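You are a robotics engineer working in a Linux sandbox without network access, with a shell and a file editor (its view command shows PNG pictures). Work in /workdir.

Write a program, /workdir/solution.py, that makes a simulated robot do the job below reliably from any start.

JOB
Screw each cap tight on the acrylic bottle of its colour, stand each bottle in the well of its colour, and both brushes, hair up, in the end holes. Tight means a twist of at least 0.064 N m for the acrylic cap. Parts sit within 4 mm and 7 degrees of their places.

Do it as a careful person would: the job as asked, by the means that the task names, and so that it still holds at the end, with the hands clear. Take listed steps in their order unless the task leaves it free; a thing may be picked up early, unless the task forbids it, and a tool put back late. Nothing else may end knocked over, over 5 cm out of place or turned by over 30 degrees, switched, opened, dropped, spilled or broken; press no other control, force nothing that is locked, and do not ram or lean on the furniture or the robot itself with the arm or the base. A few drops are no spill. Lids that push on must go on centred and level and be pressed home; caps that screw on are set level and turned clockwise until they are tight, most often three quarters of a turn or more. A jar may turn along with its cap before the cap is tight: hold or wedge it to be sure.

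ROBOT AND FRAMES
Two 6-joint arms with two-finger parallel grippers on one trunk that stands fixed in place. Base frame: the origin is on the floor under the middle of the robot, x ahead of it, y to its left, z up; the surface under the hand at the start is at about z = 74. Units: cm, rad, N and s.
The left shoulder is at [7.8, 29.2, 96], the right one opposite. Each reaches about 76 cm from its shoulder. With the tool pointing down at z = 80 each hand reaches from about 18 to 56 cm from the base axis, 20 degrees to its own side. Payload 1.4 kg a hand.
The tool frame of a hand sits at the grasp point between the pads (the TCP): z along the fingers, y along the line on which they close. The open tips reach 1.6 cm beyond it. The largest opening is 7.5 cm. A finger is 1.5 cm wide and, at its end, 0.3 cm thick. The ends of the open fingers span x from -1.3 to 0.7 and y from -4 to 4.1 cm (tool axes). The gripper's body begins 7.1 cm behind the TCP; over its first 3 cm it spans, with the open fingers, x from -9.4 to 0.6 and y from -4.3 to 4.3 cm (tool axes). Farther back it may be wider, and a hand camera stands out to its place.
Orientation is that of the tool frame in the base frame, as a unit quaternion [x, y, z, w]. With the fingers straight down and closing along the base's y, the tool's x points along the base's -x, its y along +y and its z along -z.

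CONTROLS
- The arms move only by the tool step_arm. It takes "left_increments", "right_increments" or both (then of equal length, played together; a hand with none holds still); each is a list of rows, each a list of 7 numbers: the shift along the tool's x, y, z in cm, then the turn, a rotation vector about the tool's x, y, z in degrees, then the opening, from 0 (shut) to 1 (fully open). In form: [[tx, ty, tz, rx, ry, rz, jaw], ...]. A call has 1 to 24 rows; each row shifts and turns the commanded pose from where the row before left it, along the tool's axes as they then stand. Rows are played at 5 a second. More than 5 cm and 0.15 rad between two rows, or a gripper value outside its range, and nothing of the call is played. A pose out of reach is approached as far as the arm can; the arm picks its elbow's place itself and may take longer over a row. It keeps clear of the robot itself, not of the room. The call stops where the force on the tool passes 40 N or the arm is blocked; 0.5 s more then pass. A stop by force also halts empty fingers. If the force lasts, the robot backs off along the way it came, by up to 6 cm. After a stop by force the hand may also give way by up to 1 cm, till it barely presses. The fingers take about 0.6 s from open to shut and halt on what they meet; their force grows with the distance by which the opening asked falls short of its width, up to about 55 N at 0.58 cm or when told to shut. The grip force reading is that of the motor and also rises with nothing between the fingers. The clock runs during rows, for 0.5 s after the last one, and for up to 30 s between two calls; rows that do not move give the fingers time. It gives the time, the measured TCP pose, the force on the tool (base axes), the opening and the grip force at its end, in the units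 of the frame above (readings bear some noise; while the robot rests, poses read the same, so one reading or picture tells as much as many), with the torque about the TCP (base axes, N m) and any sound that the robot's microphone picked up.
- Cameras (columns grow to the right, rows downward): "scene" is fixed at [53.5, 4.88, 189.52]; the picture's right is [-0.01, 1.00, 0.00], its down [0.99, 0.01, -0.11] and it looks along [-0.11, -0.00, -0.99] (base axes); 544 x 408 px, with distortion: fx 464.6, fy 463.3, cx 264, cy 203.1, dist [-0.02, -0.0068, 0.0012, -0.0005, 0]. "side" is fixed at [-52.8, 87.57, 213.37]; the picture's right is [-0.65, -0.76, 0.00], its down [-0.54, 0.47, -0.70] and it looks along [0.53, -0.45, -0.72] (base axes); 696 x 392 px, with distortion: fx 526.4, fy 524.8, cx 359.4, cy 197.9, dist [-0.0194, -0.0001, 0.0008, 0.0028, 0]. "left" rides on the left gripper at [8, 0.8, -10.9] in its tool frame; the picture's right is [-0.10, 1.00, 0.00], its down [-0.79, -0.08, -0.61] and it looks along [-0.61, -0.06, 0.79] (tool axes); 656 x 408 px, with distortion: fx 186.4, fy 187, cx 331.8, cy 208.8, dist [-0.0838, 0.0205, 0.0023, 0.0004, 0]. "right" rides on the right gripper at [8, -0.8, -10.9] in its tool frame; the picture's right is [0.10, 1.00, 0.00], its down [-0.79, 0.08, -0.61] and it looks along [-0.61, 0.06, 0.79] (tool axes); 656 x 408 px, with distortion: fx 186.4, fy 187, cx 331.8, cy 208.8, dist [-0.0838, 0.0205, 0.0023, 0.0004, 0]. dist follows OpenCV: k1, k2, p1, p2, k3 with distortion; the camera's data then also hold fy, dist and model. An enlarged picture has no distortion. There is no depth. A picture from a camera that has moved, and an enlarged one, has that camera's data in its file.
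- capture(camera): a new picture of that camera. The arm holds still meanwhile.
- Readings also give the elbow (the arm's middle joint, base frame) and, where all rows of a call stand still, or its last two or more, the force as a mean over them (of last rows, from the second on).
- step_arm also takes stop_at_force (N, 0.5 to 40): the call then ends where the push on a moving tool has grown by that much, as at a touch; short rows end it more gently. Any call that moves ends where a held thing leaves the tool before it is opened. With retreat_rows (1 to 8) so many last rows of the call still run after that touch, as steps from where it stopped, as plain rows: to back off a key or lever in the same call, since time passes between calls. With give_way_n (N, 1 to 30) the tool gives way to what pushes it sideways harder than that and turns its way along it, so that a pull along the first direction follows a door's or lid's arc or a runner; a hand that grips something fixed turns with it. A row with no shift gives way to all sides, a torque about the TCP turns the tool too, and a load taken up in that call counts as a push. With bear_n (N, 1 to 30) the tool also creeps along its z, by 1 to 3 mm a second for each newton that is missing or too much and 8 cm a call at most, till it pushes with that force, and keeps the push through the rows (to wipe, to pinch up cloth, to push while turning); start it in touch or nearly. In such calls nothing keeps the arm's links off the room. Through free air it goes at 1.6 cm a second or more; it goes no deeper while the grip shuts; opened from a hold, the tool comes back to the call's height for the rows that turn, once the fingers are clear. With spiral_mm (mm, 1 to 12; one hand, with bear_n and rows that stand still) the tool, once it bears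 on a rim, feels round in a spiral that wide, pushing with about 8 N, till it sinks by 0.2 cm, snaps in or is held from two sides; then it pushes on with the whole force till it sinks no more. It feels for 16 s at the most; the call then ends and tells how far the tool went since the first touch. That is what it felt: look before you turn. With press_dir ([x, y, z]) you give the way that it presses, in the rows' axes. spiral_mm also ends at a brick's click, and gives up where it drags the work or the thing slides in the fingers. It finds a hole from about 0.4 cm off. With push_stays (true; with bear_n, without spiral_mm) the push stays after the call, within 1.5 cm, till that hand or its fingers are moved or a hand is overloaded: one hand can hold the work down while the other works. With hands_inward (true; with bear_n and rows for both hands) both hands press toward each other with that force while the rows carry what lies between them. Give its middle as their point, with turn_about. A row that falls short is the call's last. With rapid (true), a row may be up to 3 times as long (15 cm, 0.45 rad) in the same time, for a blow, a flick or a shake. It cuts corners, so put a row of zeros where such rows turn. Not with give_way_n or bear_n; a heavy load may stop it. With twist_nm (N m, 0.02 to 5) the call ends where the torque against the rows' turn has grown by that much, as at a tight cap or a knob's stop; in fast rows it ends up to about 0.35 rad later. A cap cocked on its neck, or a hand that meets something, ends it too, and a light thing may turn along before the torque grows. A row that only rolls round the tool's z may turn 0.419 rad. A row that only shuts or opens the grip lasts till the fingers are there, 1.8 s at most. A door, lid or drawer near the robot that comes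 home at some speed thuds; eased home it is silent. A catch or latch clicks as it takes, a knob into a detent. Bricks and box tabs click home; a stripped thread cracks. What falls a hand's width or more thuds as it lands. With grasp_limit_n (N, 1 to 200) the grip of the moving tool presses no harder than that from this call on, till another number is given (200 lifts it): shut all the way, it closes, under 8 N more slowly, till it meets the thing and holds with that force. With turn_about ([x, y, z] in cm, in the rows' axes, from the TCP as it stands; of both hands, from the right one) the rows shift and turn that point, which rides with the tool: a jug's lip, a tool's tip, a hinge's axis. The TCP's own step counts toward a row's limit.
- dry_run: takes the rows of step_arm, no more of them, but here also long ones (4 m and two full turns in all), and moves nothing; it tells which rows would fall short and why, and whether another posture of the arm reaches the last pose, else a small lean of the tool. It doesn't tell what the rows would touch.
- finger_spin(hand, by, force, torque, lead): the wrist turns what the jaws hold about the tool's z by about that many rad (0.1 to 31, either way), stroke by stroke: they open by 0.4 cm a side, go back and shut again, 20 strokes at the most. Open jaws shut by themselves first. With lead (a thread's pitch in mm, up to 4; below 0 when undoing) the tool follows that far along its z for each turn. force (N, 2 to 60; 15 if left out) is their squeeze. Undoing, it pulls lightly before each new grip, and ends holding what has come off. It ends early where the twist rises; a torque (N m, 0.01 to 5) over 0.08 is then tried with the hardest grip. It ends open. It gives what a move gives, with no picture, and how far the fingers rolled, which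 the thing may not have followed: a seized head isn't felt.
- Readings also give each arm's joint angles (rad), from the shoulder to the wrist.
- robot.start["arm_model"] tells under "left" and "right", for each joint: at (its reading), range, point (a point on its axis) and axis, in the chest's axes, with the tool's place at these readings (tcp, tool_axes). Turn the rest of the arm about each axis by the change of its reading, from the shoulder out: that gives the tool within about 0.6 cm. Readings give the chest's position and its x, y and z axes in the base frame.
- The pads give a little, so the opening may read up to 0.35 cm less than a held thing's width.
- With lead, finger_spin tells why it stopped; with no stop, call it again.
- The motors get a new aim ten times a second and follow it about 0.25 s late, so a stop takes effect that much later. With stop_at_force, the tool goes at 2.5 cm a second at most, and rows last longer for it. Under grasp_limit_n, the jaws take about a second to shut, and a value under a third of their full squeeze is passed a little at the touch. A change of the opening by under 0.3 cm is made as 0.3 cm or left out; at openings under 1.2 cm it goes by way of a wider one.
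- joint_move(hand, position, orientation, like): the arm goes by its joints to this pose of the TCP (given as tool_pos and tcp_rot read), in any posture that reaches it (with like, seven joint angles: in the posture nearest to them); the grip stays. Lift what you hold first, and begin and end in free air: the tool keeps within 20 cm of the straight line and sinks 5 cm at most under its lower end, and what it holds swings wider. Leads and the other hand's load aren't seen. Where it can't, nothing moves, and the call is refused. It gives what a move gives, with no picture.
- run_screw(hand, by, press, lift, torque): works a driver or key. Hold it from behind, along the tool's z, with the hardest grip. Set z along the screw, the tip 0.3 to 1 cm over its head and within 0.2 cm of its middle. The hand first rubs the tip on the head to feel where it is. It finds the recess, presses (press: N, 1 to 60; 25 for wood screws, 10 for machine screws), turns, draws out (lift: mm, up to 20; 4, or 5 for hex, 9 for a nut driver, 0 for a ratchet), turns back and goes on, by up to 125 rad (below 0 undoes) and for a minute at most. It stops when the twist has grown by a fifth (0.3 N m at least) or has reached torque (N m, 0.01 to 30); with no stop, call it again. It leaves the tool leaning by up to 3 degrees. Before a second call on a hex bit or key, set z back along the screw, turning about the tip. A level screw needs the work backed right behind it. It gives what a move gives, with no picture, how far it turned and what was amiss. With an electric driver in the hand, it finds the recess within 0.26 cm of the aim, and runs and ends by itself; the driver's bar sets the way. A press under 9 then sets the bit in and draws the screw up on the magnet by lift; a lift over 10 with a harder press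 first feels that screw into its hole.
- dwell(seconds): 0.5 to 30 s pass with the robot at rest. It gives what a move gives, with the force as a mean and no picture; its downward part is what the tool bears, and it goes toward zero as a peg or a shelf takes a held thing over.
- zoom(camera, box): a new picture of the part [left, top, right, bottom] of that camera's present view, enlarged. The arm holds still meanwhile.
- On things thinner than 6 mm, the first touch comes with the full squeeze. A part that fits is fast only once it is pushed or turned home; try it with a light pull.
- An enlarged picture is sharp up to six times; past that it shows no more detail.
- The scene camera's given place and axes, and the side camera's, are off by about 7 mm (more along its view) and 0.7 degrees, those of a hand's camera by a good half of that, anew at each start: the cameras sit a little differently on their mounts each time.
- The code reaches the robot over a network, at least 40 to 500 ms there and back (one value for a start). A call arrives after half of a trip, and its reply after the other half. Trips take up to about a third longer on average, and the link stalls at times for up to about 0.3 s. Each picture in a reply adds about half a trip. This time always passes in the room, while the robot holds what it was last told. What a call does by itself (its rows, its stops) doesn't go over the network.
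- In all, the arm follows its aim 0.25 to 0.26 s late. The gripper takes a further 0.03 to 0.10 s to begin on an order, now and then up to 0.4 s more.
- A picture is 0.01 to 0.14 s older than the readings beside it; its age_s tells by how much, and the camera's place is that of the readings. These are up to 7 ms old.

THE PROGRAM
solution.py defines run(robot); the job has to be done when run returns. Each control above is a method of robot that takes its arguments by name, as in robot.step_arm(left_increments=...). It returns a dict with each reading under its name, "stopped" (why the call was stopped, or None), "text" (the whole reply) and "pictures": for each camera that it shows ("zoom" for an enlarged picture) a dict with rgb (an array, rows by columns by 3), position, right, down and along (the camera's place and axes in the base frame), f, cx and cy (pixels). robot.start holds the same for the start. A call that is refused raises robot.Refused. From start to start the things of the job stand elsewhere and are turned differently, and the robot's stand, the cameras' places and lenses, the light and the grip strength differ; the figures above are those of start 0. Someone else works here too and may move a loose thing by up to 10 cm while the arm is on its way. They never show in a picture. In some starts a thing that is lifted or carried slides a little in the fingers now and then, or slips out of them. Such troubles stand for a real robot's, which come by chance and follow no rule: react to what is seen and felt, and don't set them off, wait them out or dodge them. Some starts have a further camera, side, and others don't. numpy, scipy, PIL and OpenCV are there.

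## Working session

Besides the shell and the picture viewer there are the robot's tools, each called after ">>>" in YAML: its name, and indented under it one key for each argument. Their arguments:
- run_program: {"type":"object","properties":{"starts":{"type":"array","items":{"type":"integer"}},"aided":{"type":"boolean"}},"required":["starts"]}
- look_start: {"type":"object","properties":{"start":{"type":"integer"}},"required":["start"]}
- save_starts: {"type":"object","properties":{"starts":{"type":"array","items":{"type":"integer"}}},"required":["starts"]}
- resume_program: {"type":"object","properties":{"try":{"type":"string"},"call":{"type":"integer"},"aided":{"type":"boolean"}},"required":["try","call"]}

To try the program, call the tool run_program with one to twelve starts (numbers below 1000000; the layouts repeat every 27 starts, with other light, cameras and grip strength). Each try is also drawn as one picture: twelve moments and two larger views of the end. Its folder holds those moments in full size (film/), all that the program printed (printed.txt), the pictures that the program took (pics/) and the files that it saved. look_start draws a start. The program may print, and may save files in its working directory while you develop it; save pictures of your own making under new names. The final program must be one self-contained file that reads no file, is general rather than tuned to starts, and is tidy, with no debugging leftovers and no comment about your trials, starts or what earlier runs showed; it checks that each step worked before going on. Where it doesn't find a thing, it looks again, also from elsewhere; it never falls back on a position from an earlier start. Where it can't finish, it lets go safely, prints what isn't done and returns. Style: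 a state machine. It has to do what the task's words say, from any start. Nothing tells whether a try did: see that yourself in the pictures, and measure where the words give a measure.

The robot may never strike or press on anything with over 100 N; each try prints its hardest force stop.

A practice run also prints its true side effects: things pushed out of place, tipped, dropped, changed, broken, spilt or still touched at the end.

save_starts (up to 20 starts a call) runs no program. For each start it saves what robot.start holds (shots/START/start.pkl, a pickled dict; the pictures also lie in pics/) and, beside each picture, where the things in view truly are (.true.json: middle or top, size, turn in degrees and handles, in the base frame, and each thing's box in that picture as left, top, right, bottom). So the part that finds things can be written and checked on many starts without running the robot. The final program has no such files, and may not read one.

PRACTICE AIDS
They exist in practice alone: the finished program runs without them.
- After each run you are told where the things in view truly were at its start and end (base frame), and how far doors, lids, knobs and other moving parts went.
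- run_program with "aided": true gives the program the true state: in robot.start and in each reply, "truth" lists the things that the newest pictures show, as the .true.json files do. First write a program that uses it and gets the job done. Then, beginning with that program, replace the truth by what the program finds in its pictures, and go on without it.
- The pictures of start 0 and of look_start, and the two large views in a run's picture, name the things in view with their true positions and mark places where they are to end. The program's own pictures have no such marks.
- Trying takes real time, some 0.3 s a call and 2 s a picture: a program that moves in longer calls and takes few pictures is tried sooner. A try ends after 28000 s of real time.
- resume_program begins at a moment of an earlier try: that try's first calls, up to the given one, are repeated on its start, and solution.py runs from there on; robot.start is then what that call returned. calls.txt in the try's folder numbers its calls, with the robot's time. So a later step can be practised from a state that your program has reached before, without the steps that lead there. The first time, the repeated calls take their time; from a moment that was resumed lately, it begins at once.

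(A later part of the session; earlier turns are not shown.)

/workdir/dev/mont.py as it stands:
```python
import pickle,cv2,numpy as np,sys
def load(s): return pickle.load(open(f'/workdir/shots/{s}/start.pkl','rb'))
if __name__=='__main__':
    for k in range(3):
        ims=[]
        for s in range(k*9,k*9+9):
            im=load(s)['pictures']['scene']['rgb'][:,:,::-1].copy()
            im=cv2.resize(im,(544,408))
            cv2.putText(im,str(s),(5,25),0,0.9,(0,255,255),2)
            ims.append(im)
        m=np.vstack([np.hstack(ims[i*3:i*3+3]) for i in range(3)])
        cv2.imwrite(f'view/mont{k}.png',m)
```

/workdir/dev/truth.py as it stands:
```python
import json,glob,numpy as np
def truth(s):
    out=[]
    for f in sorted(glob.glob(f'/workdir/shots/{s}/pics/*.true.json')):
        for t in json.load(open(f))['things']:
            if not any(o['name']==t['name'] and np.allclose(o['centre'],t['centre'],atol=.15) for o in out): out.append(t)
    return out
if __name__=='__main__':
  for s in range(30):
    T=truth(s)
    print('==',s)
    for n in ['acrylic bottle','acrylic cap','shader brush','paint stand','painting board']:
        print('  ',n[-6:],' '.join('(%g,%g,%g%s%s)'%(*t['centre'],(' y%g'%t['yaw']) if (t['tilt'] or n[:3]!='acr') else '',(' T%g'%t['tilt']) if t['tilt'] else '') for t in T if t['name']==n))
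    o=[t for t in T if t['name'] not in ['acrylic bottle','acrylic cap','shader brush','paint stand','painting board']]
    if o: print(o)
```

```bash
cd /workdir; cat > dev/tile.py <<'E'
import cv2,numpy as np,sys
def tile(ims,cols,out,labels=None,scale=1.0):
    ims=[cv2.imread(i) if isinstance(i,str) else i for i in ims]
    if scale!=1: ims=[cv2.resize(i,None,fx=scale,fy=scale,interpolation=cv2.INTER_AREA if scale<1 else cv2.INTER_CUBIC) for i in ims]
    h=max(i.shape[0] for i in ims); w=max(i.shape[1] for i in ims)
    rows=(len(ims)+cols-1)//cols
    M=np.zeros((rows*h,cols*w,3),np.uint8)
    for k,i in enumerate(ims):
        if i.ndim==2: i=cv2.cvtColor(i,cv2.COLOR_GRAY2BGR)
        r,c=divmod(k,cols); M[r*h:r*h+i.shape[0],c*w:c*w+i.shape[1]]=i
        if labels: cv2.putText(M,str(labels[k]),(c*w+4,r*h+16),0,0.5,(0,255,255),1)
    cv2.imwrite(out,M)
if __name__=='__main__':
    out,cols,scale=sys.argv[1],int(sys.argv[2]),float(sys.argv[3]); fs=sys.argv[4:]
    tile(fs,cols,out,[f.split('/')[-1][:-4] for f in fs],scale)
E
python3 dev/tile.py view/a.png 3 1 runs/004_start0/pics/00[3-9]_zoom.png runs/004_start0/pics/010_zoom.png runs/004_start0/pics/015_left.png
```

```text
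(no output)
```

View /workdir/view/a.png

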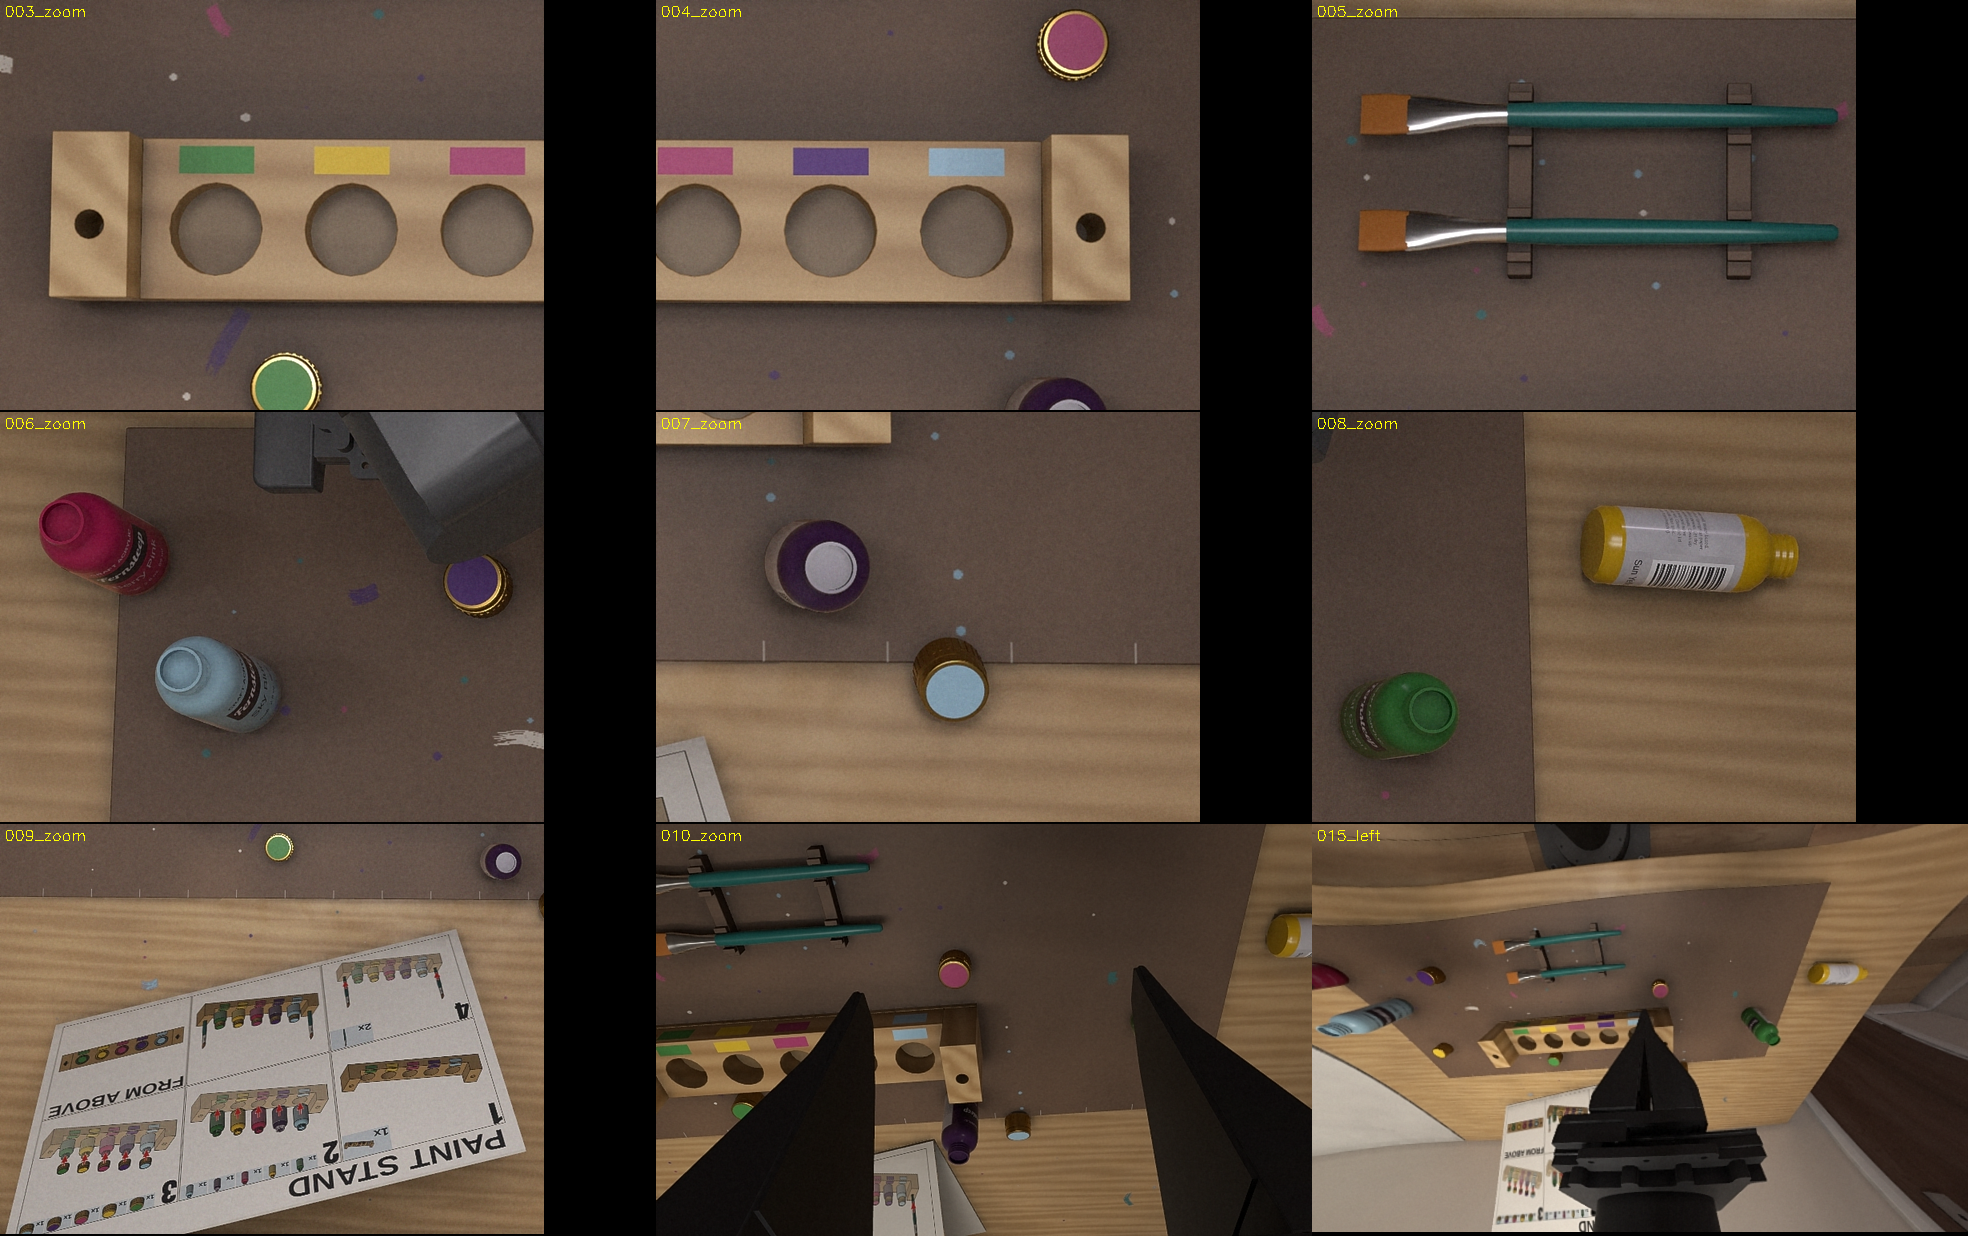

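```bash
cd /workdir
python3 - <<'E'
import sys; sys.path.insert(0,'/workdir/dev')
from mont import *
from scipy.spatial.transform import Rotation as Rot
np.set_printoptions(precision=3,suppress=True,linewidth=150)
def fk(m,q):
    T=np.eye(4); out=[]
    for i in range(7):
        a=np.array(m['axis'][i]);p=np.array(m['point'][i])
        out.append((T[:3,:3]@p+T[:3,3],T[:3,:3]@a))
        if i==2: continue
        R=Rot.from_rotvec(a/np.linalg.norm(a)*(q[i]-m['at'][i])).as_matrix()
        S=np.eye(4);S[:3,:3]=R;S[:3,3]=p-R@p;T=T@S
    return out,T[:3,:3]@m['tcp']+T[:3,3],T[:3,:3]@np.array(m['tool_axes']).T
for s in (0,3,26):
  d=load(s)
  for h in ('left','right'):
    o,p,R=fk(d['arm_model'][h],[0,0,0,np.pi/2,np.pi/2,np.pi/2,0])
    print(s,h,p,R.ravel()); 
    if s==0:
        for a in o: print('   ',*a)
    print('  read',d[h+'_tool_pos'],np.array(d['arm_model'][h]['tcp'])+d['chest position'])
E
```

```text
0 left [28.099 30.     8.368] [-1. -0. -0. -0.  1.  0.  0. -0. -1.]
    [ 6.   30.   -4.09] [ 0.  0. -1.]
    [ 8.002 29.993  0.   ] [0. 1. 0.]
    [ 8.002 29.993  0.   ] [0. 0. 0.]
    [ 8.003 29.996 26.404] [ 0.  1. -0.]
    [32.505 29.996 32.402] [ 0.  1. -0.]
    [36.451 30.001 24.995] [ 1. -0. -0.]
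    [32.499 29.995 21.472] [ 0. -0.  1.]
  read [27.62, 19.07, 102.02] [ 27.63  19.07 102.01]
0 right [ 28.105 -29.997   8.373] [-1. -0.  0. -0.  1.  0. -0. -0. -1.]
    [  6.   -30.    -4.09] [0. 0. 1.]
    [  7.995 -29.997   0.   ] [-0.  1.  0.]
    [  7.995 -29.997   0.   ] [0. 0. 0.]
    [  8.007 -29.996  26.4  ] [-0.  1.  0.]
    [ 32.499 -29.998  32.401] [-0.  1.  0.]
    [ 36.45  -29.999  24.999] [-1. -0. -0.]
    [ 32.501 -29.995  21.471] [ 0.  0. -1.]
  read [26.67, -6.47, 97.89] [26.66 -6.48 97.87]
3 left [28.099 30.     8.366] [-1.  0. -0.  0.  1.  0. -0.  0. -1.]
  read [29.19, 26.68, 100.5] [ 29.19  26.69 100.5 ]
3 right [ 28.104 -30.      8.366] [-1.  0.  0.  0.  1. -0. -0. -0. -1.]
  read [29.64, -39.8, 100.35] [ 29.61 -39.8  100.36]
26 left [28.1   30.002  8.367] [-1. -0. -0. -0.  1. -0.  0. -0. -1.]
  read [26.41, 6.81, 100.5] [ 26.42   6.82 100.5 ]
26 right [ 28.096 -30.004   8.373] [-1.  0.  0.  0.  1. -0.  0. -0. -1.]
  read [29.24, -16.19, 100.35] [ 29.26 -16.18 100.35]
```

```bash
cd /workdir; cat > dev/base.py <<'E'
import numpy as np, cv2, pickle, time
from scipy.spatial.transform import Rotation
def rot(v): return cv2.Rodrigues(np.asarray(v,float))[0]
def rotvec(R): return Rotation.from_matrix(R).as_rotvec()
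def rx(a): c,s=np.cos(a),np.sin(a); return np.array([[1,0,0],[0,c,-s],[0,s,c]])
def ry(a): c,s=np.cos(a),np.sin(a); return np.array([[c,0,s],[0,1,0],[-s,0,c]])
def rz(a): c,s=np.cos(a),np.sin(a); return np.array([[c,-s,0],[s,c,0],[0,0,1]])
DOWN=np.diag([-1.,1,-1])
LO=np.array([-2.583,-1.536,0.035,-1.536,0.035,-2.059]); HI=np.array([3.019,2.059,3.054,1.536,3.107,2.059])
SIDE={'left':1,'right':-1}
def fk(hand,q):
    s=SIDE[hand]; A=rz(-s*q[0]); p=np.array([6,30*s,96.])+A@[2,0,0]
    p=p+A@ry(q[1])@[0,0,26.4]
    p=p+A@ry(q[1]+q[2]-np.pi/2)@[24.5,0,6]
    B=A@ry(q[1]+q[2]+q[3]-np.pi); p=p+B@[0,0,-7.4]
    R=B@rx(s*(q[4]-np.pi/2))@rz(s*q[5])@DOWN
    return p+R@[4.4,0,16.63],R
def ik(hand,p,R):
    s=SIDE[hand]; W=np.asarray(p)-R@[4.4,0,16.63]-[6,30*s,96.]
    az=np.arctan2(W[1],W[0]); M=rz(-az)@R@DOWN
    a5=np.arcsin(-M[1,2]); P=np.arctan2(M[0,2],M[2,2]); a6=np.arctan2(M[1,0],M[1,1])
    r=np.hypot(W[0],W[1])-2+7.4*np.sin(P); h=W[2]+7.4*np.cos(P)
    L1,L2=26.4,np.hypot(24.5,6); c=(r*r+h*h-L1*L1-L2*L2)/(2*L1*L2)
    if abs(c)>1: return None
    b=np.arccos(c); q2=np.arctan2(r,h)-np.arctan2(L2*np.sin(b),L1+L2*c); q3=b+np.arctan2(6,24.5)
    return np.array([-s*az,q2,q3,P+np.pi-q2-q3,s*a5+np.pi/2,s*a6])
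def ok(q,m=0.03): return q is not None and np.all(q>LO+m) and np.all(q<HI-m)
def tool(az,tilt): return rz(az)@ry(-tilt)@DOWN
def q6(r,h): return np.delete(np.array(r[h+'_joint angles']),2)
def pose(r,h): return np.array(r[h+'_tool_pos']),Rotation.from_quat(r[h+'_tcp_rot']).as_matrix()
E
python3 - <<'E'
import sys; sys.path.insert(0,'/workdir/dev')
from mont import *; from base import *
np.set_printoptions(precision=3,suppress=True,linewidth=150)
for s in (0,3,8,26):
  d=load(s)
  for h in SIDE:
    q=q6(d,h); p,R=fk(h,q); pr,Rr=pose(d,h); print(p-pr,np.degrees(rotvec(R.T@Rr)),ik(h,p,R)-q)
q=np.array([.3,.5,1.2,.4,1.1,-.7])
for h in SIDE: print(ik(h,*fk(h,q)))
E
cat > dev/exp1.py <<'E'
def run(robot):
    rng=np.random.default_rng(1)
    T=[t for t in robot.start['truth'] if t['name']=='paint stand'][0]; C=np.array(T['centre'])
    log=[]
    def jm(h,p,R):
        q=ik(h,p,R)
        return robot.joint_move(hand=h,position=list(map(float,p)),orientation=list(map(float,Rotation.from_matrix(R).as_quat())),like=list(map(float,np.insert(q,2,0))))
    def park(h): jm(h,np.array([25,45*SIDE[h],100.]),tool(0.5*SIDE[h],0.1))
    park('left');park('right')
    r=robot.capture(camera='scene'); log.append(dict(cam='scene',pic=r['pictures']['scene']))
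    sc=r['pictures']['scene']
    def proj(c,X):
        d=X-c['position']; z=d@c['along']; return np.stack([c['cx']+c['f']*(d@c['right'])/z,c['cy']+c['f']*(d@c['down'])/z],-1)
    def box(c,X):
        u=proj(c,X); lo=np.maximum(u.min(0),0); hi=np.minimum(u.max(0),c['rgb'].shape[1::-1]); return [int(lo[0]),int(lo[1]),int(hi[0]),int(hi[1])]
    corners=C+np.array([[a,b,z] for a in(-6,6) for b in(-20,20) for z in (-3,3)])
    r=robot.zoom(camera='scene',box=box(sc,corners)); log.append(dict(cam='scenez',pic=r['pictures']['zoom']))
    for h in SIDE:
        n=0
        while n<22:
            az=rng.uniform(-1.3,1.3); th=rng.uniform(-0.1,0.9); R=tool(az,th)@rx(rng.uniform(-.3,.3))
            d=rng.uniform(22,32); look=R@[-np.sin(.17),0,np.cos(.17)]
            cam=C+[0,rng.uniform(-5,5),0]-look*d; p=cam-R@[8,0,-10.9]
            if p[2]<89 or cam[2]<92 or p[0]>C[0]+6 or not ok(ik(h,p,R),.1): continue
            try: r=jm(h,p,R)
            except robot.Refused as e: print('refused',e); continue
            n+=1
            r=robot.dwell(seconds=0.5)
            c=robot.capture(camera=h)['pictures'][h]
            z=robot.zoom(camera=h,box=box(c,corners))['pictures']['zoom']
            log.append(dict(cam=h,pic=c,zoom=z,r={k:v for k,v in r.items() if k not in('pictures','truth')},cmd=(p,R)))
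            pr,Rr=pose(r,h); print(h,np.round(pr-p,2),np.round(np.degrees(rotvec(Rr@R.T)),1),np.round(q6(r,h)-ik(h,p,R),3),r[h+'_mean force'],np.round(fk(h,q6(r,h))[0]-pr,2))
        park(h)
    pickle.dump((T,log),open('log.pkl','wb'))
    # following test
    h='left'; p=np.array([35,20,90.]); R=tool(0,0); r=jm(h,p,R); print('jm',r[h+'_tool_pos'])
    for rows in ([[0]*6+[1]],[[0]*6+[1]]*3,[[0,0,1,0,0,0,1]],[[0,0,-1,0,0,0,1]],[[0,0,-.1,0,0,0,1]],[[0,0,-.1,0,0,0,1]],[[0,0,-.1,0,0,0,1]],[[0,0,-.1,0,0,0,1]],[[.1,0,0,0,0,0,1]],[[.1,0,0,0,0,0,1]],[[.1,0,0,0,0,0,1]],[[.1,0,0,0,0,0,1]],[[-.1,0,0,0,0,0,1]],[[-.1,0,0,0,0,0,1]],[[-.1,0,0,0,0,0,1]],[[-.1,0,0,0,0,0,1]],[[0,.2,0,0,0,0,1]],[[0,.2,0,0,0,0,1]],[[0,.2,0,0,0,0,1]],[[0,-.2,0,0,0,0,1]],[[0,-.2,0,0,0,0,1]],[[0,-.2,0,0,0,0,1]],[[0,0,2,0,0,0,1]]*3,[[0,0,-2,0,0,0,1]]*3):
        r=robot.step_arm(left_increments=rows); print(rows[0][:3],len(rows),r['t'],r[h+'_tool_pos'],r[h+'_tcp_rot'],r[h+'_ft_force'])
E
cat dev/base.py dev/exp1.py > solution.py
```

```text
[ 0.002 -0.017 -0.038] [ 0.035 -0.162 -0.114] [0. 0. 0. 0. 0. 0.]
[-0.004  0.005 -0.013] [0.053 0.144 0.057] [ 0. -0. -0.  0.  0. -0.]
[0.027 0.019 0.032] [-0.025 -0.037  0.057] [ 0. -0.  0.  0.  0.  0.]
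[-0.028 -0.034  0.038] [0.014 0.044 0.002] [ 0. -0.  0. -0.  0.  0.]
[ 0.026  0.001 -0.027] [-0.075 -0.032 -0.058] [ 0.  0. -0.  0.  0.  0.]
[-0.031 -0.014 -0.021] [ 0.108 -0.064 -0.055] [ 0. -0.  0. -0.  0.  0.]
[-0.027  0.036 -0.023] [ 0.09  -0.141 -0.058] [ 0. -0.  0. -0.  0.  0.]
[-0.018  0.019  0.019] [ 0.07  -0.012  0.173] [ 0.  0. -0.  0.  0.  0.]
[ 0.3  0.5  1.2  0.4  1.1 -0.7]
[ 0.3  0.5  1.2  0.4  1.1 -0.7]
```

>>> run_program:
  starts: [0,1,7]
  aided: true

```text
start 0: the program ran to its end; ended at 140 s after 207 calls; force stops 0; side effects: none; picture: runs/005_start0/film.png
truly, at the start (base frame, cm): acrylic bottle middle [39.0, -31.0, 79.0], turned 178.0 degrees; acrylic bottle middle [55.5, 17.2, 79.0], turned -157.0 degrees; acrylic bottle middle [32.7, -36.3, 79.0], turned 143.0 degrees; acrylic bottle middle [39.6, 49.9, 75.7], turned 176.0 degrees; acrylic bottle middle [47.3, 35.9, 79.0], turned 0.0 degrees; shader brush middle [31.0, 3.3, 76.3], turned -1.0 degrees; shader brush middle [35.8, 3.3, 76.3], turned -1.0 degrees; acrylic cap middle [60.1, 22.9, 75.5], turned 9.0 degrees; acrylic cap middle [34.0, -20.2, 75.6], turned 165.0 degrees; acrylic cap middle [40.3, 18.3, 75.6], turned 125.0 degrees; acrylic cap middle [49.6, -29.9, 75.6], turned 10.0 degrees; acrylic cap middle [54.3, -5.1, 75.6], turned -61.0 degrees; painting board middle [43.0, 3.0, 75.1], turned -90.0 degrees; paint stand middle [47.6, 3.0, 77.9], turned -90.0 degrees
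truly, at the end (base frame, cm): acrylic bottle middle [39.0, -31.0, 79.0], turned 178.0 degrees; acrylic bottle middle [55.5, 17.2, 79.0], turned -157.0 degrees; acrylic bottle middle [32.7, -36.3, 79.0], turned 143.0 degrees; acrylic bottle middle [39.6, 49.9, 75.7], turned 176.0 degrees; acrylic bottle middle [47.3, 35.9, 79.0], turned 0.0 degrees; shader brush middle [31.0, 3.3, 76.3], turned -1.0 degrees; shader brush middle [35.8, 3.3, 76.3], turned -1.0 degrees; acrylic cap middle [60.1, 22.9, 75.5], turned 9.0 degrees; acrylic cap middle [34.0, -20.2, 75.6], turned 165.0 degrees; acrylic cap middle [40.3, 18.3, 75.6], turned 125.0 degrees; acrylic cap middle [49.6, -29.9, 75.6], turned 10.0 degrees; acrylic cap middle [54.3, -5.1, 75.6], turned -61.0 degrees; painting board middle [43.0, 3.0, 75.1], turned -90.0 degrees; paint stand middle [47.6, 3.0, 77.9], turned -90.0 degrees
 [-0.2  -0.11 -0.01] [-0.4  0.7  0.7] [ 0.    -0.005  0.001  0.008 -0.01  -0.01 ] [-2.15, -3.36, 0.57] [-0.01  0.04  0.08]
right [-0.12 -0.24 -0.3 ] [-0.4  0.5 -0.7] [0.    0.004 0.003 0.009 0.008 0.011] [3.29, 4.66, -0.87] [-0.   -0.02 -0.05]
right [0.07 0.12 0.17] [ 0.1 -0.6  0.7] [ 0.003 -0.008  0.011 -0.015  0.004 -0.01 ] [-8.12, -9.44, -3.25] [-0.03  0.02 -0.02]
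jm [34.74, 20.1, 90.09]
[0, 0, 0] 1 121.5 [34.78, 19.99, 90.03] [0.004, 1.0, -0.003, -0.002] [-6.1, 2.2, -0.5]
[0, 0, 0] 3 122.7 [34.79, 19.99, 90.03] [0.004, 1.0, -0.003, -0.002] [-5.0, 1.1, -1.2]
[0, 0, 1] 1 123.5 [34.8, 20.07, 89.09] [0.003, 1.0, -0.003, -0.004] [-1.0, -0.4, 2.2]
[0, 0, -1] 1 124.2 [35.1, 19.93, 89.63] [0.004, 1.0, -0.003, 0.001] [-0.7, -0.2, -2.7]
[0, 0, -0.1] 1 125.0 [35.1, 19.96, 89.82] [0.004, 1.0, -0.003, 0.0] [3.7, -1.9, -1.2]
[0, 0, -0.1] 1 125.8 [35.02, 19.96, 89.92] [0.004, 1.0, -0.004, -0.001] [2.9, -0.5, -3.0]
[0, 0, -0.1] 1 126.5 [35.01, 19.97, 90.05] [0.004, 1.0, -0.004, -0.002] [1.0, 0.0, -3.8]
[0, 0, -0.1] 1 127.3 [35.0, 19.97, 90.17] [0.004, 1.0, -0.004, -0.002] [1.2, -0.9, -3.0]
[0.1, 0, 0] 1 128.1 [34.98, 19.97, 90.22] [0.004, 1.0, -0.004, -0.002] [0.7, -0.1, -3.1]
[0.1, 0, 0] 1 128.8 [34.99, 19.96, 90.33] [0.004, 1.0, -0.004, 0.0] [5.9, -2.0, 1.0]
[0.1, 0, 0] 1 129.6 [34.77, 19.98, 90.23] [0.004, 1.0, -0.004, -0.002] [6.6, -1.0, -0.1]
[0.1, 0, 0] 1 130.4 [34.62, 20.0, 90.28] [0.004, 1.0, -0.003, -0.003] [5.5, -2.0, 0.1]
[-0.1, 0, 0] 1 131.2 [34.61, 19.97, 90.28] [0.004, 1.0, -0.003, -0.003] [-0.3, 1.4, -2.7]
[-0.1, 0, 0] 1 131.9 [34.75, 20.02, 90.31] [0.003, 1.0, -0.004, -0.002] [-2.9, 1.0, -2.8]
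[-0.1, 0, 0] 1 132.7 [34.98, 20.0, 90.46] [0.003, 1.0, -0.004, 0.002] [-4.7, 1.3, -1.7]
[-0.1, 0, 0] 1 133.5 [35.12, 19.9, 90.49] [0.003, 1.0, -0.004, 0.003] [-6.1, 1.9, -0.8]
[0, 0.2, 0] 1 134.2 [35.09, 19.97, 90.46] [0.003, 1.0, -0.004, 0.002] [0.2, -0.9, -0.6]
[0, 0.2, 0] 1 135.0 [35.03, 20.15, 90.43] [0.001, 1.0, -0.003, 0.001] [2.9, -2.1, 0.7]
[0, 0.2, 0] 1 135.8 [35.02, 20.37, 90.4] [-0.003, 1.0, -0.004, 0.0] [4.6, -2.1, 0.6]
[0, -0.2, 0] 1 136.6 [34.96, 20.27, 90.36] [-0.001, 1.0, -0.003, -0.001] [0.4, -0.6, -0.3]
[0, -0.2, 0] 1 137.3 [34.92, 20.16, 90.37] [0.0, 1.0, -0.003, -0.001] [1.5, 0.7, -0.2]
[0, -0.2, 0] 1 138.1 [34.9, 20.02, 90.39] [0.003, 1.0, -0.004, -0.001] [-2.1, 2.1, -2.3]
[0, 0, 2] 3 139.3 [34.79, 19.99, 84.64] [0.003, 1.0, -0.002, -0.006] [-1.2, 0.7, 2.8]
[0, 0, -2] 3 140.4 [35.42, 19.86, 90.22] [0.003, 1.0, -0.005, 0.005] [0.4, 0.3, -2.8]

start 1: the program ran to its end; ended at 178 s after 207 calls; force stops 0; side effects: none; picture: runs/005_start1/film.png
truly, at the start (base frame, cm): acrylic bottle middle [28.8, -26.7, 79.0], turned 78.0 degrees; acrylic bottle middle [40.6, 17.3, 79.0], turned -66.0 degrees; acrylic bottle middle [54.8, -22.6, 79.0], turned -35.0 degrees; acrylic bottle middle [35.3, 37.7, 79.0], turned 142.0 degrees; acrylic bottle middle [30.9, 28.3, 79.0], turned 83.0 degrees; shader brush middle [31.0, 3.3, 76.3], turned -1.0 degrees; shader brush middle [35.8, 3.3, 76.3], turned -1.0 degrees; acrylic cap middle [45.7, 22.7, 75.6], turned 104.0 degrees; acrylic cap middle [60.0, 1.3, 75.5], turned -79.0 degrees; acrylic cap middle [45.2, 29.4, 75.6], turned 102.0 degrees; acrylic cap middle [26.0, -0.1, 75.5], turned 169.0 degrees; acrylic cap middle [48.7, -27.1, 75.6], turned 96.0 degrees; painting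 board middle [43.0, 3.0, 75.1], turned -90.0 degrees; paint stand middle [47.6, 3.0, 77.9], turned -90.0 degrees
truly, at the end (base frame, cm): acrylic bottle middle [28.8, -26.7, 79.0], turned 78.0 degrees; acrylic bottle middle [40.6, 17.3, 79.0], turned -66.0 degrees; acrylic bottle middle [54.8, -22.6, 79.0], turned -35.0 degrees; acrylic bottle middle [35.3, 37.7, 79.0], turned 142.0 degrees; acrylic bottle middle [30.9, 28.3, 79.0], turned 83.0 degrees; shader brush middle [31.0, 3.3, 76.3], turned -1.0 degrees; shader brush middle [35.8, 3.3, 76.3], turned -1.0 degrees; acrylic cap middle [45.7, 22.7, 75.6], turned 104.0 degrees; acrylic cap middle [60.0, 1.3, 75.5], turned -79.0 degrees; acrylic cap middle [45.2, 29.4, 75.6], turned 102.0 degrees; acrylic cap middle [26.0, -0.1, 75.5], turned 169.0 degrees; acrylic cap middle [48.7, -27.1, 75.6], turned 96.0 degrees; painting board middle [43.0, 3.0, 75.1], turned -90.0 degrees; paint stand middle [47.6, 3.0, 77.9], turned -90.0 degrees
0.2  -0.02  0.06] [0.  0.6 0.6] [ 0.    -0.006  0.003  0.005 -0.013 -0.007] [-2.1, -3.53, 1.12] [-0.04  0.01 -0.01]
right [-0.01 -0.17 -0.2 ] [-0.5  0.2 -0.6] [ 0.002  0.006 -0.004  0.013  0.012  0.011] [4.34, 5.64, -0.21] [-0.05  0.01 -0.02]
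right [0.11 0.06 0.24] [ 0.  -0.5  0.2] [ 0.001 -0.003 -0.003 -0.003  0.004 -0.004] [-7.84, -9.55, -2.88] [-0.01  0.01  0.02]
jm [34.71, 20.06, 90.12]
[0, 0, 0] 1 154.9 [34.79, 20.0, 90.09] [0.004, 1.0, -0.002, -0.004] [-4.2, 1.6, 0.4]
[0, 0, 0] 3 156.2 [34.8, 20.0, 90.09] [0.004, 1.0, -0.002, -0.004] [-4.2, 1.0, 0.6]
[0, 0, 1] 1 157.2 [34.81, 19.99, 89.26] [0.004, 1.0, -0.002, -0.004] [-1.2, -0.5, 3.0]
[0, 0, -1] 1 158.1 [35.0, 19.86, 89.77] [0.003, 1.0, -0.003, -0.001] [0.4, -0.3, -3.7]
[0, 0, -0.1] 1 159.1 [34.89, 19.9, 89.88] [0.004, 1.0, -0.003, -0.003] [0.9, 0.0, -3.7]
[0, 0, -0.1] 1 160.0 [34.97, 19.92, 89.96] [0.003, 1.0, -0.003, -0.002] [0.4, 0.6, -2.2]
[0, 0, -0.1] 1 160.9 [34.95, 19.92, 89.98] [0.003, 1.0, -0.003, -0.003] [1.4, -0.4, -3.1]
[0, 0, -0.1] 1 161.8 [34.91, 19.95, 90.12] [0.003, 1.0, -0.002, -0.003] [0.8, 0.3, -3.2]
[0.1, 0, 0] 1 162.8 [34.89, 19.95, 90.15] [0.003, 1.0, -0.002, -0.003] [0.4, -0.6, -2.6]
[0.1, 0, 0] 1 163.7 [34.87, 19.92, 90.22] [0.003, 1.0, -0.003, -0.002] [5.6, -2.2, 0.1]
[0.1, 0, 0] 1 164.6 [34.75, 19.89, 90.21] [0.004, 1.0, -0.003, -0.002] [6.3, -1.7, 0.1]
[0.1, 0, 0] 1 165.5 [34.7, 19.89, 90.22] [0.003, 1.0, -0.003, -0.002] [6.7, -1.6, -0.2]
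[-0.1, 0, 0] 1 166.5 [34.66, 19.93, 90.25] [0.003, 1.0, -0.003, -0.003] [1.3, -0.8, -3.3]
[-0.1, 0, 0] 1 167.4 [34.7, 19.97, 90.24] [0.003, 1.0, -0.003, -0.003] [-2.1, 0.7, -2.5]
[-0.1, 0, 0] 1 168.4 [34.97, 19.88, 90.42] [0.003, 1.0, -0.004, 0.001] [-5.3, 2.0, -0.5]
[-0.1, 0, 0] 1 169.3 [34.94, 19.89, 90.43] [0.003, 1.0, -0.003, 0.001] [-5.2, 2.1, -0.9]
[0, 0.2, 0] 1 170.2 [35.0, 20.06, 90.43] [0.0, 1.0, -0.002, 0.001] [-5.7, 0.9, -0.8]
[0, 0.2, 0] 1 171.1 [34.98, 20.23, 90.37] [-0.003, 1.0, -0.003, -0.001] [2.3, -1.1, 1.0]
[0, 0.2, 0] 1 172.0 [35.02, 20.46, 90.39] [-0.003, 1.0, -0.003, -0.001] [1.1, -2.5, 1.0]
[0, -0.2, 0] 1 173.0 [34.98, 20.32, 90.38] [-0.001, 1.0, -0.003, -0.001] [-2.9, 1.8, -1.5]
[0, -0.2, 0] 1 173.9 [34.97, 20.21, 90.35] [0.0, 1.0, -0.003, -0.001] [-6.0, 2.1, -1.0]
[0, -0.2, 0] 1 174.8 [34.97, 20.0, 90.42] [0.002, 1.0, -0.003, 0.0] [-5.5, 2.1, -1.2]
[0, 0, 2] 3 176.2 [34.71, 19.99, 84.73] [0.004, 1.0, 0.0, -0.009] [-0.1, 0.4, 2.1]
[0, 0, -2] 3 177.6 [35.3, 19.86, 90.22] [0.003, 1.0, -0.004, 0.004] [1.3, -0.1, -2.9]

start 7: the program ran to its end; ended at 212 s after 207 calls; force stops 0; side effects: none; picture: runs/005_start7/film.png
truly, at the start (base frame, cm): acrylic bottle middle [27.4, -16.2, 79.0], turned 179.0 degrees; acrylic bottle middle [57.9, -2.5, 79.0], turned 56.0 degrees; acrylic bottle middle [39.3, -17.8, 79.0], turned 65.0 degrees; acrylic bottle middle [41.2, 20.1, 79.0], turned 76.0 degrees; acrylic bottle middle [36.3, 30.8, 79.0], turned -15.0 degrees; shader brush middle [31.0, -1.7, 76.3], turned -1.0 degrees; shader brush middle [35.8, -1.7, 76.3], turned -1.0 degrees; acrylic cap middle [26.9, 16.4, 75.6], turned 60.0 degrees; acrylic cap middle [57.4, -11.6, 75.6], turned 12.0 degrees; acrylic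 cap middle [31.7, 23.1, 75.6], turned 55.0 degrees; acrylic cap middle [28.2, -25.5, 75.6], turned 62.0 degrees; acrylic cap middle [36.1, -25.0, 75.6], turned -179.0 degrees; painting board middle [43.0, -2.0, 75.1], turned -90.0 degrees; paint stand middle [47.6, -2.0, 77.9], turned -90.0 degrees
truly, at the end (base frame, cm): acrylic bottle middle [27.4, -16.2, 79.0], turned 179.0 degrees; acrylic bottle middle [57.9, -2.5, 79.0], turned 56.0 degrees; acrylic bottle middle [39.3, -17.8, 79.0], turned 65.0 degrees; acrylic bottle middle [41.2, 20.1, 79.0], turned 76.0 degrees; acrylic bottle middle [36.3, 30.8, 79.0], turned -15.0 degrees; shader brush middle [31.0, -1.7, 76.3], turned -1.0 degrees; shader brush middle [35.8, -1.7, 76.3], turned -1.0 degrees; acrylic cap middle [26.9, 16.4, 75.6], turned 60.0 degrees; acrylic cap middle [57.4, -11.6, 75.6], turned 12.0 degrees; acrylic cap middle [31.7, 23.1, 75.6], turned 55.0 degrees; acrylic cap middle [28.2, -25.5, 75.6], turned 62.0 degrees; acrylic cap middle [36.1, -25.0, 75.6], turned -179.0 degrees; painting board middle [43.0, -2.0, 75.1], turned -90.0 degrees; paint stand middle [47.6, -2.0, 77.9], turned -90.0 degrees
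-0.36 -0.16 -0.41] [-0.8  1.   0.9] [ 0.001  0.001  0.007  0.006 -0.013 -0.014] [-0.12, -0.9, -2.71] [-0.01  0.    0.01]
right [ 0.23 -0.11  0.06] [-0.3 -0.6 -0.4] [-0.001 -0.004  0.004 -0.013  0.01   0.006] [-5.13, -0.14, -0.63] [ 0.02  0.01 -0.  ]
right [-0.23 -0.13 -0.34] [-0.8  1.   0.7] [-0.001  0.004  0.001  0.01  -0.011 -0.012] [0.68, 0.77, -1.0] [-0.01 -0.03  0.01]
jm [34.68, 20.06, 90.13]
[0, 0, 0] 1 186.5 [34.79, 19.98, 90.1] [0.005, 1.0, -0.004, -0.004] [-3.9, 2.0, 0.6]
[0, 0, 0] 3 188.0 [34.79, 19.98, 90.1] [0.005, 1.0, -0.004, -0.004] [-3.6, 0.9, 1.2]
[0, 0, 1] 1 189.0 [34.63, 20.01, 89.19] [0.004, 1.0, -0.004, -0.004] [-0.4, 0.1, 2.0]
[0, 0, -1] 1 190.0 [35.14, 19.87, 89.75] [0.005, 1.0, -0.006, 0.002] [-1.8, -0.8, -3.0]
[0, 0, -0.1] 1 191.1 [35.0, 19.93, 89.86] [0.005, 1.0, -0.004, -0.001] [-0.5, 0.3, -2.1]
[0, 0, -0.1] 1 192.2 [35.01, 19.93, 90.04] [0.005, 1.0, -0.003, -0.002] [-0.3, 0.4, -2.8]
[0, 0, -0.1] 1 193.2 [35.07, 19.93, 90.16] [0.005, 1.0, -0.004, -0.002] [-0.6, -0.6, -2.9]
[0, 0, -0.1] 1 194.3 [35.06, 19.93, 90.18] [0.005, 1.0, -0.003, -0.002] [0.0, -0.4, -2.4]
[0.1, 0, 0] 1 195.3 [35.01, 19.87, 90.26] [0.005, 1.0, -0.004, 0.0] [5.4, -0.9, 0.0]
[0.1, 0, 0] 1 196.3 [35.0, 19.87, 90.26] [0.004, 1.0, -0.004, 0.0] [5.8, -1.2, 0.1]
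[0.1, 0, 0] 1 197.3 [34.86, 19.89, 90.36] [0.004, 1.0, -0.004, 0.0] [6.1, -0.9, 0.9]
[0.1, 0, 0] 1 198.3 [34.69, 19.88, 90.35] [0.004, 1.0, -0.004, -0.001] [5.9, -1.0, -0.6]
[-0.1, 0, 0] 1 199.4 [34.74, 19.88, 90.36] [0.003, 1.0, -0.004, 0.0] [-3.0, 2.3, -1.9]
[-0.1, 0, 0] 1 200.4 [34.83, 19.88, 90.41] [0.003, 1.0, -0.004, 0.001] [-4.5, 1.9, -2.2]
[-0.1, 0, 0] 1 201.6 [34.91, 19.87, 90.45] [0.003, 1.0, -0.004, 0.002] [-5.7, 2.9, -0.7]
[-0.1, 0, 0] 1 202.6 [34.95, 19.89, 90.47] [0.003, 1.0, -0.004, 0.002] [-6.2, 2.0, -1.9]
[0, 0.2, 0] 1 203.7 [35.0, 20.01, 90.51] [0.001, 1.0, -0.004, 0.003] [-6.7, 1.3, -2.7]
[0, 0.2, 0] 1 204.7 [35.1, 20.22, 90.5] [-0.002, 1.0, -0.004, 0.003] [-2.0, -0.2, 1.3]
[0, 0.2, 0] 1 205.8 [35.02, 20.38, 90.44] [-0.004, 1.0, -0.004, 0.001] [2.0, -1.8, 0.8]
[0, -0.2, 0] 1 206.8 [34.98, 20.28, 90.44] [-0.002, 1.0, -0.004, 0.001] [-1.0, 0.7, 0.1]
[0, -0.2, 0] 1 207.9 [35.01, 20.18, 90.44] [-0.001, 1.0, -0.004, 0.001] [-5.4, 2.0, -1.4]
[0, -0.2, 0] 1 209.0 [35.06, 19.98, 90.48] [0.003, 1.0, -0.004, 0.002] [-6.4, 3.3, -1.3]
[0, 0, 2] 3 210.4 [34.6, 20.05, 84.72] [0.003, 1.0, -0.002, -0.009] [0.9, 0.4, 2.5]
[0, 0, -2] 3 211.8 [35.36, 19.9, 90.1] [0.002, 1.0, -0.005, 0.005] [1.3, 0.3, -2.6]
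```

```bash
cd /workdir; python3 - <<'E'
import sys; sys.path.insert(0,'/workdir/dev')
from base import *; from tile import tile
T,log=pickle.load(open('runs/005_start0/log.pkl','rb'))
ims=[l.get('zoom',l['pic'])['rgb'][:,:,::-1] for l in log]
print([i.shape for i in ims[:12]])
tile([ims[i] for i in (1,2,3,4,5,24,25,26,27)],3,'view/a.png',scale=.9)
E
```

```text
[(408, 544, 3), (410, 544, 3), (412, 656, 3), (412, 656, 3), (412, 656, 3), (412, 656, 3), (412, 656, 3), (412, 656, 3), (412, 656, 3), (412, 656, 3), (412, 656, 3), (412, 656, 3)]
```

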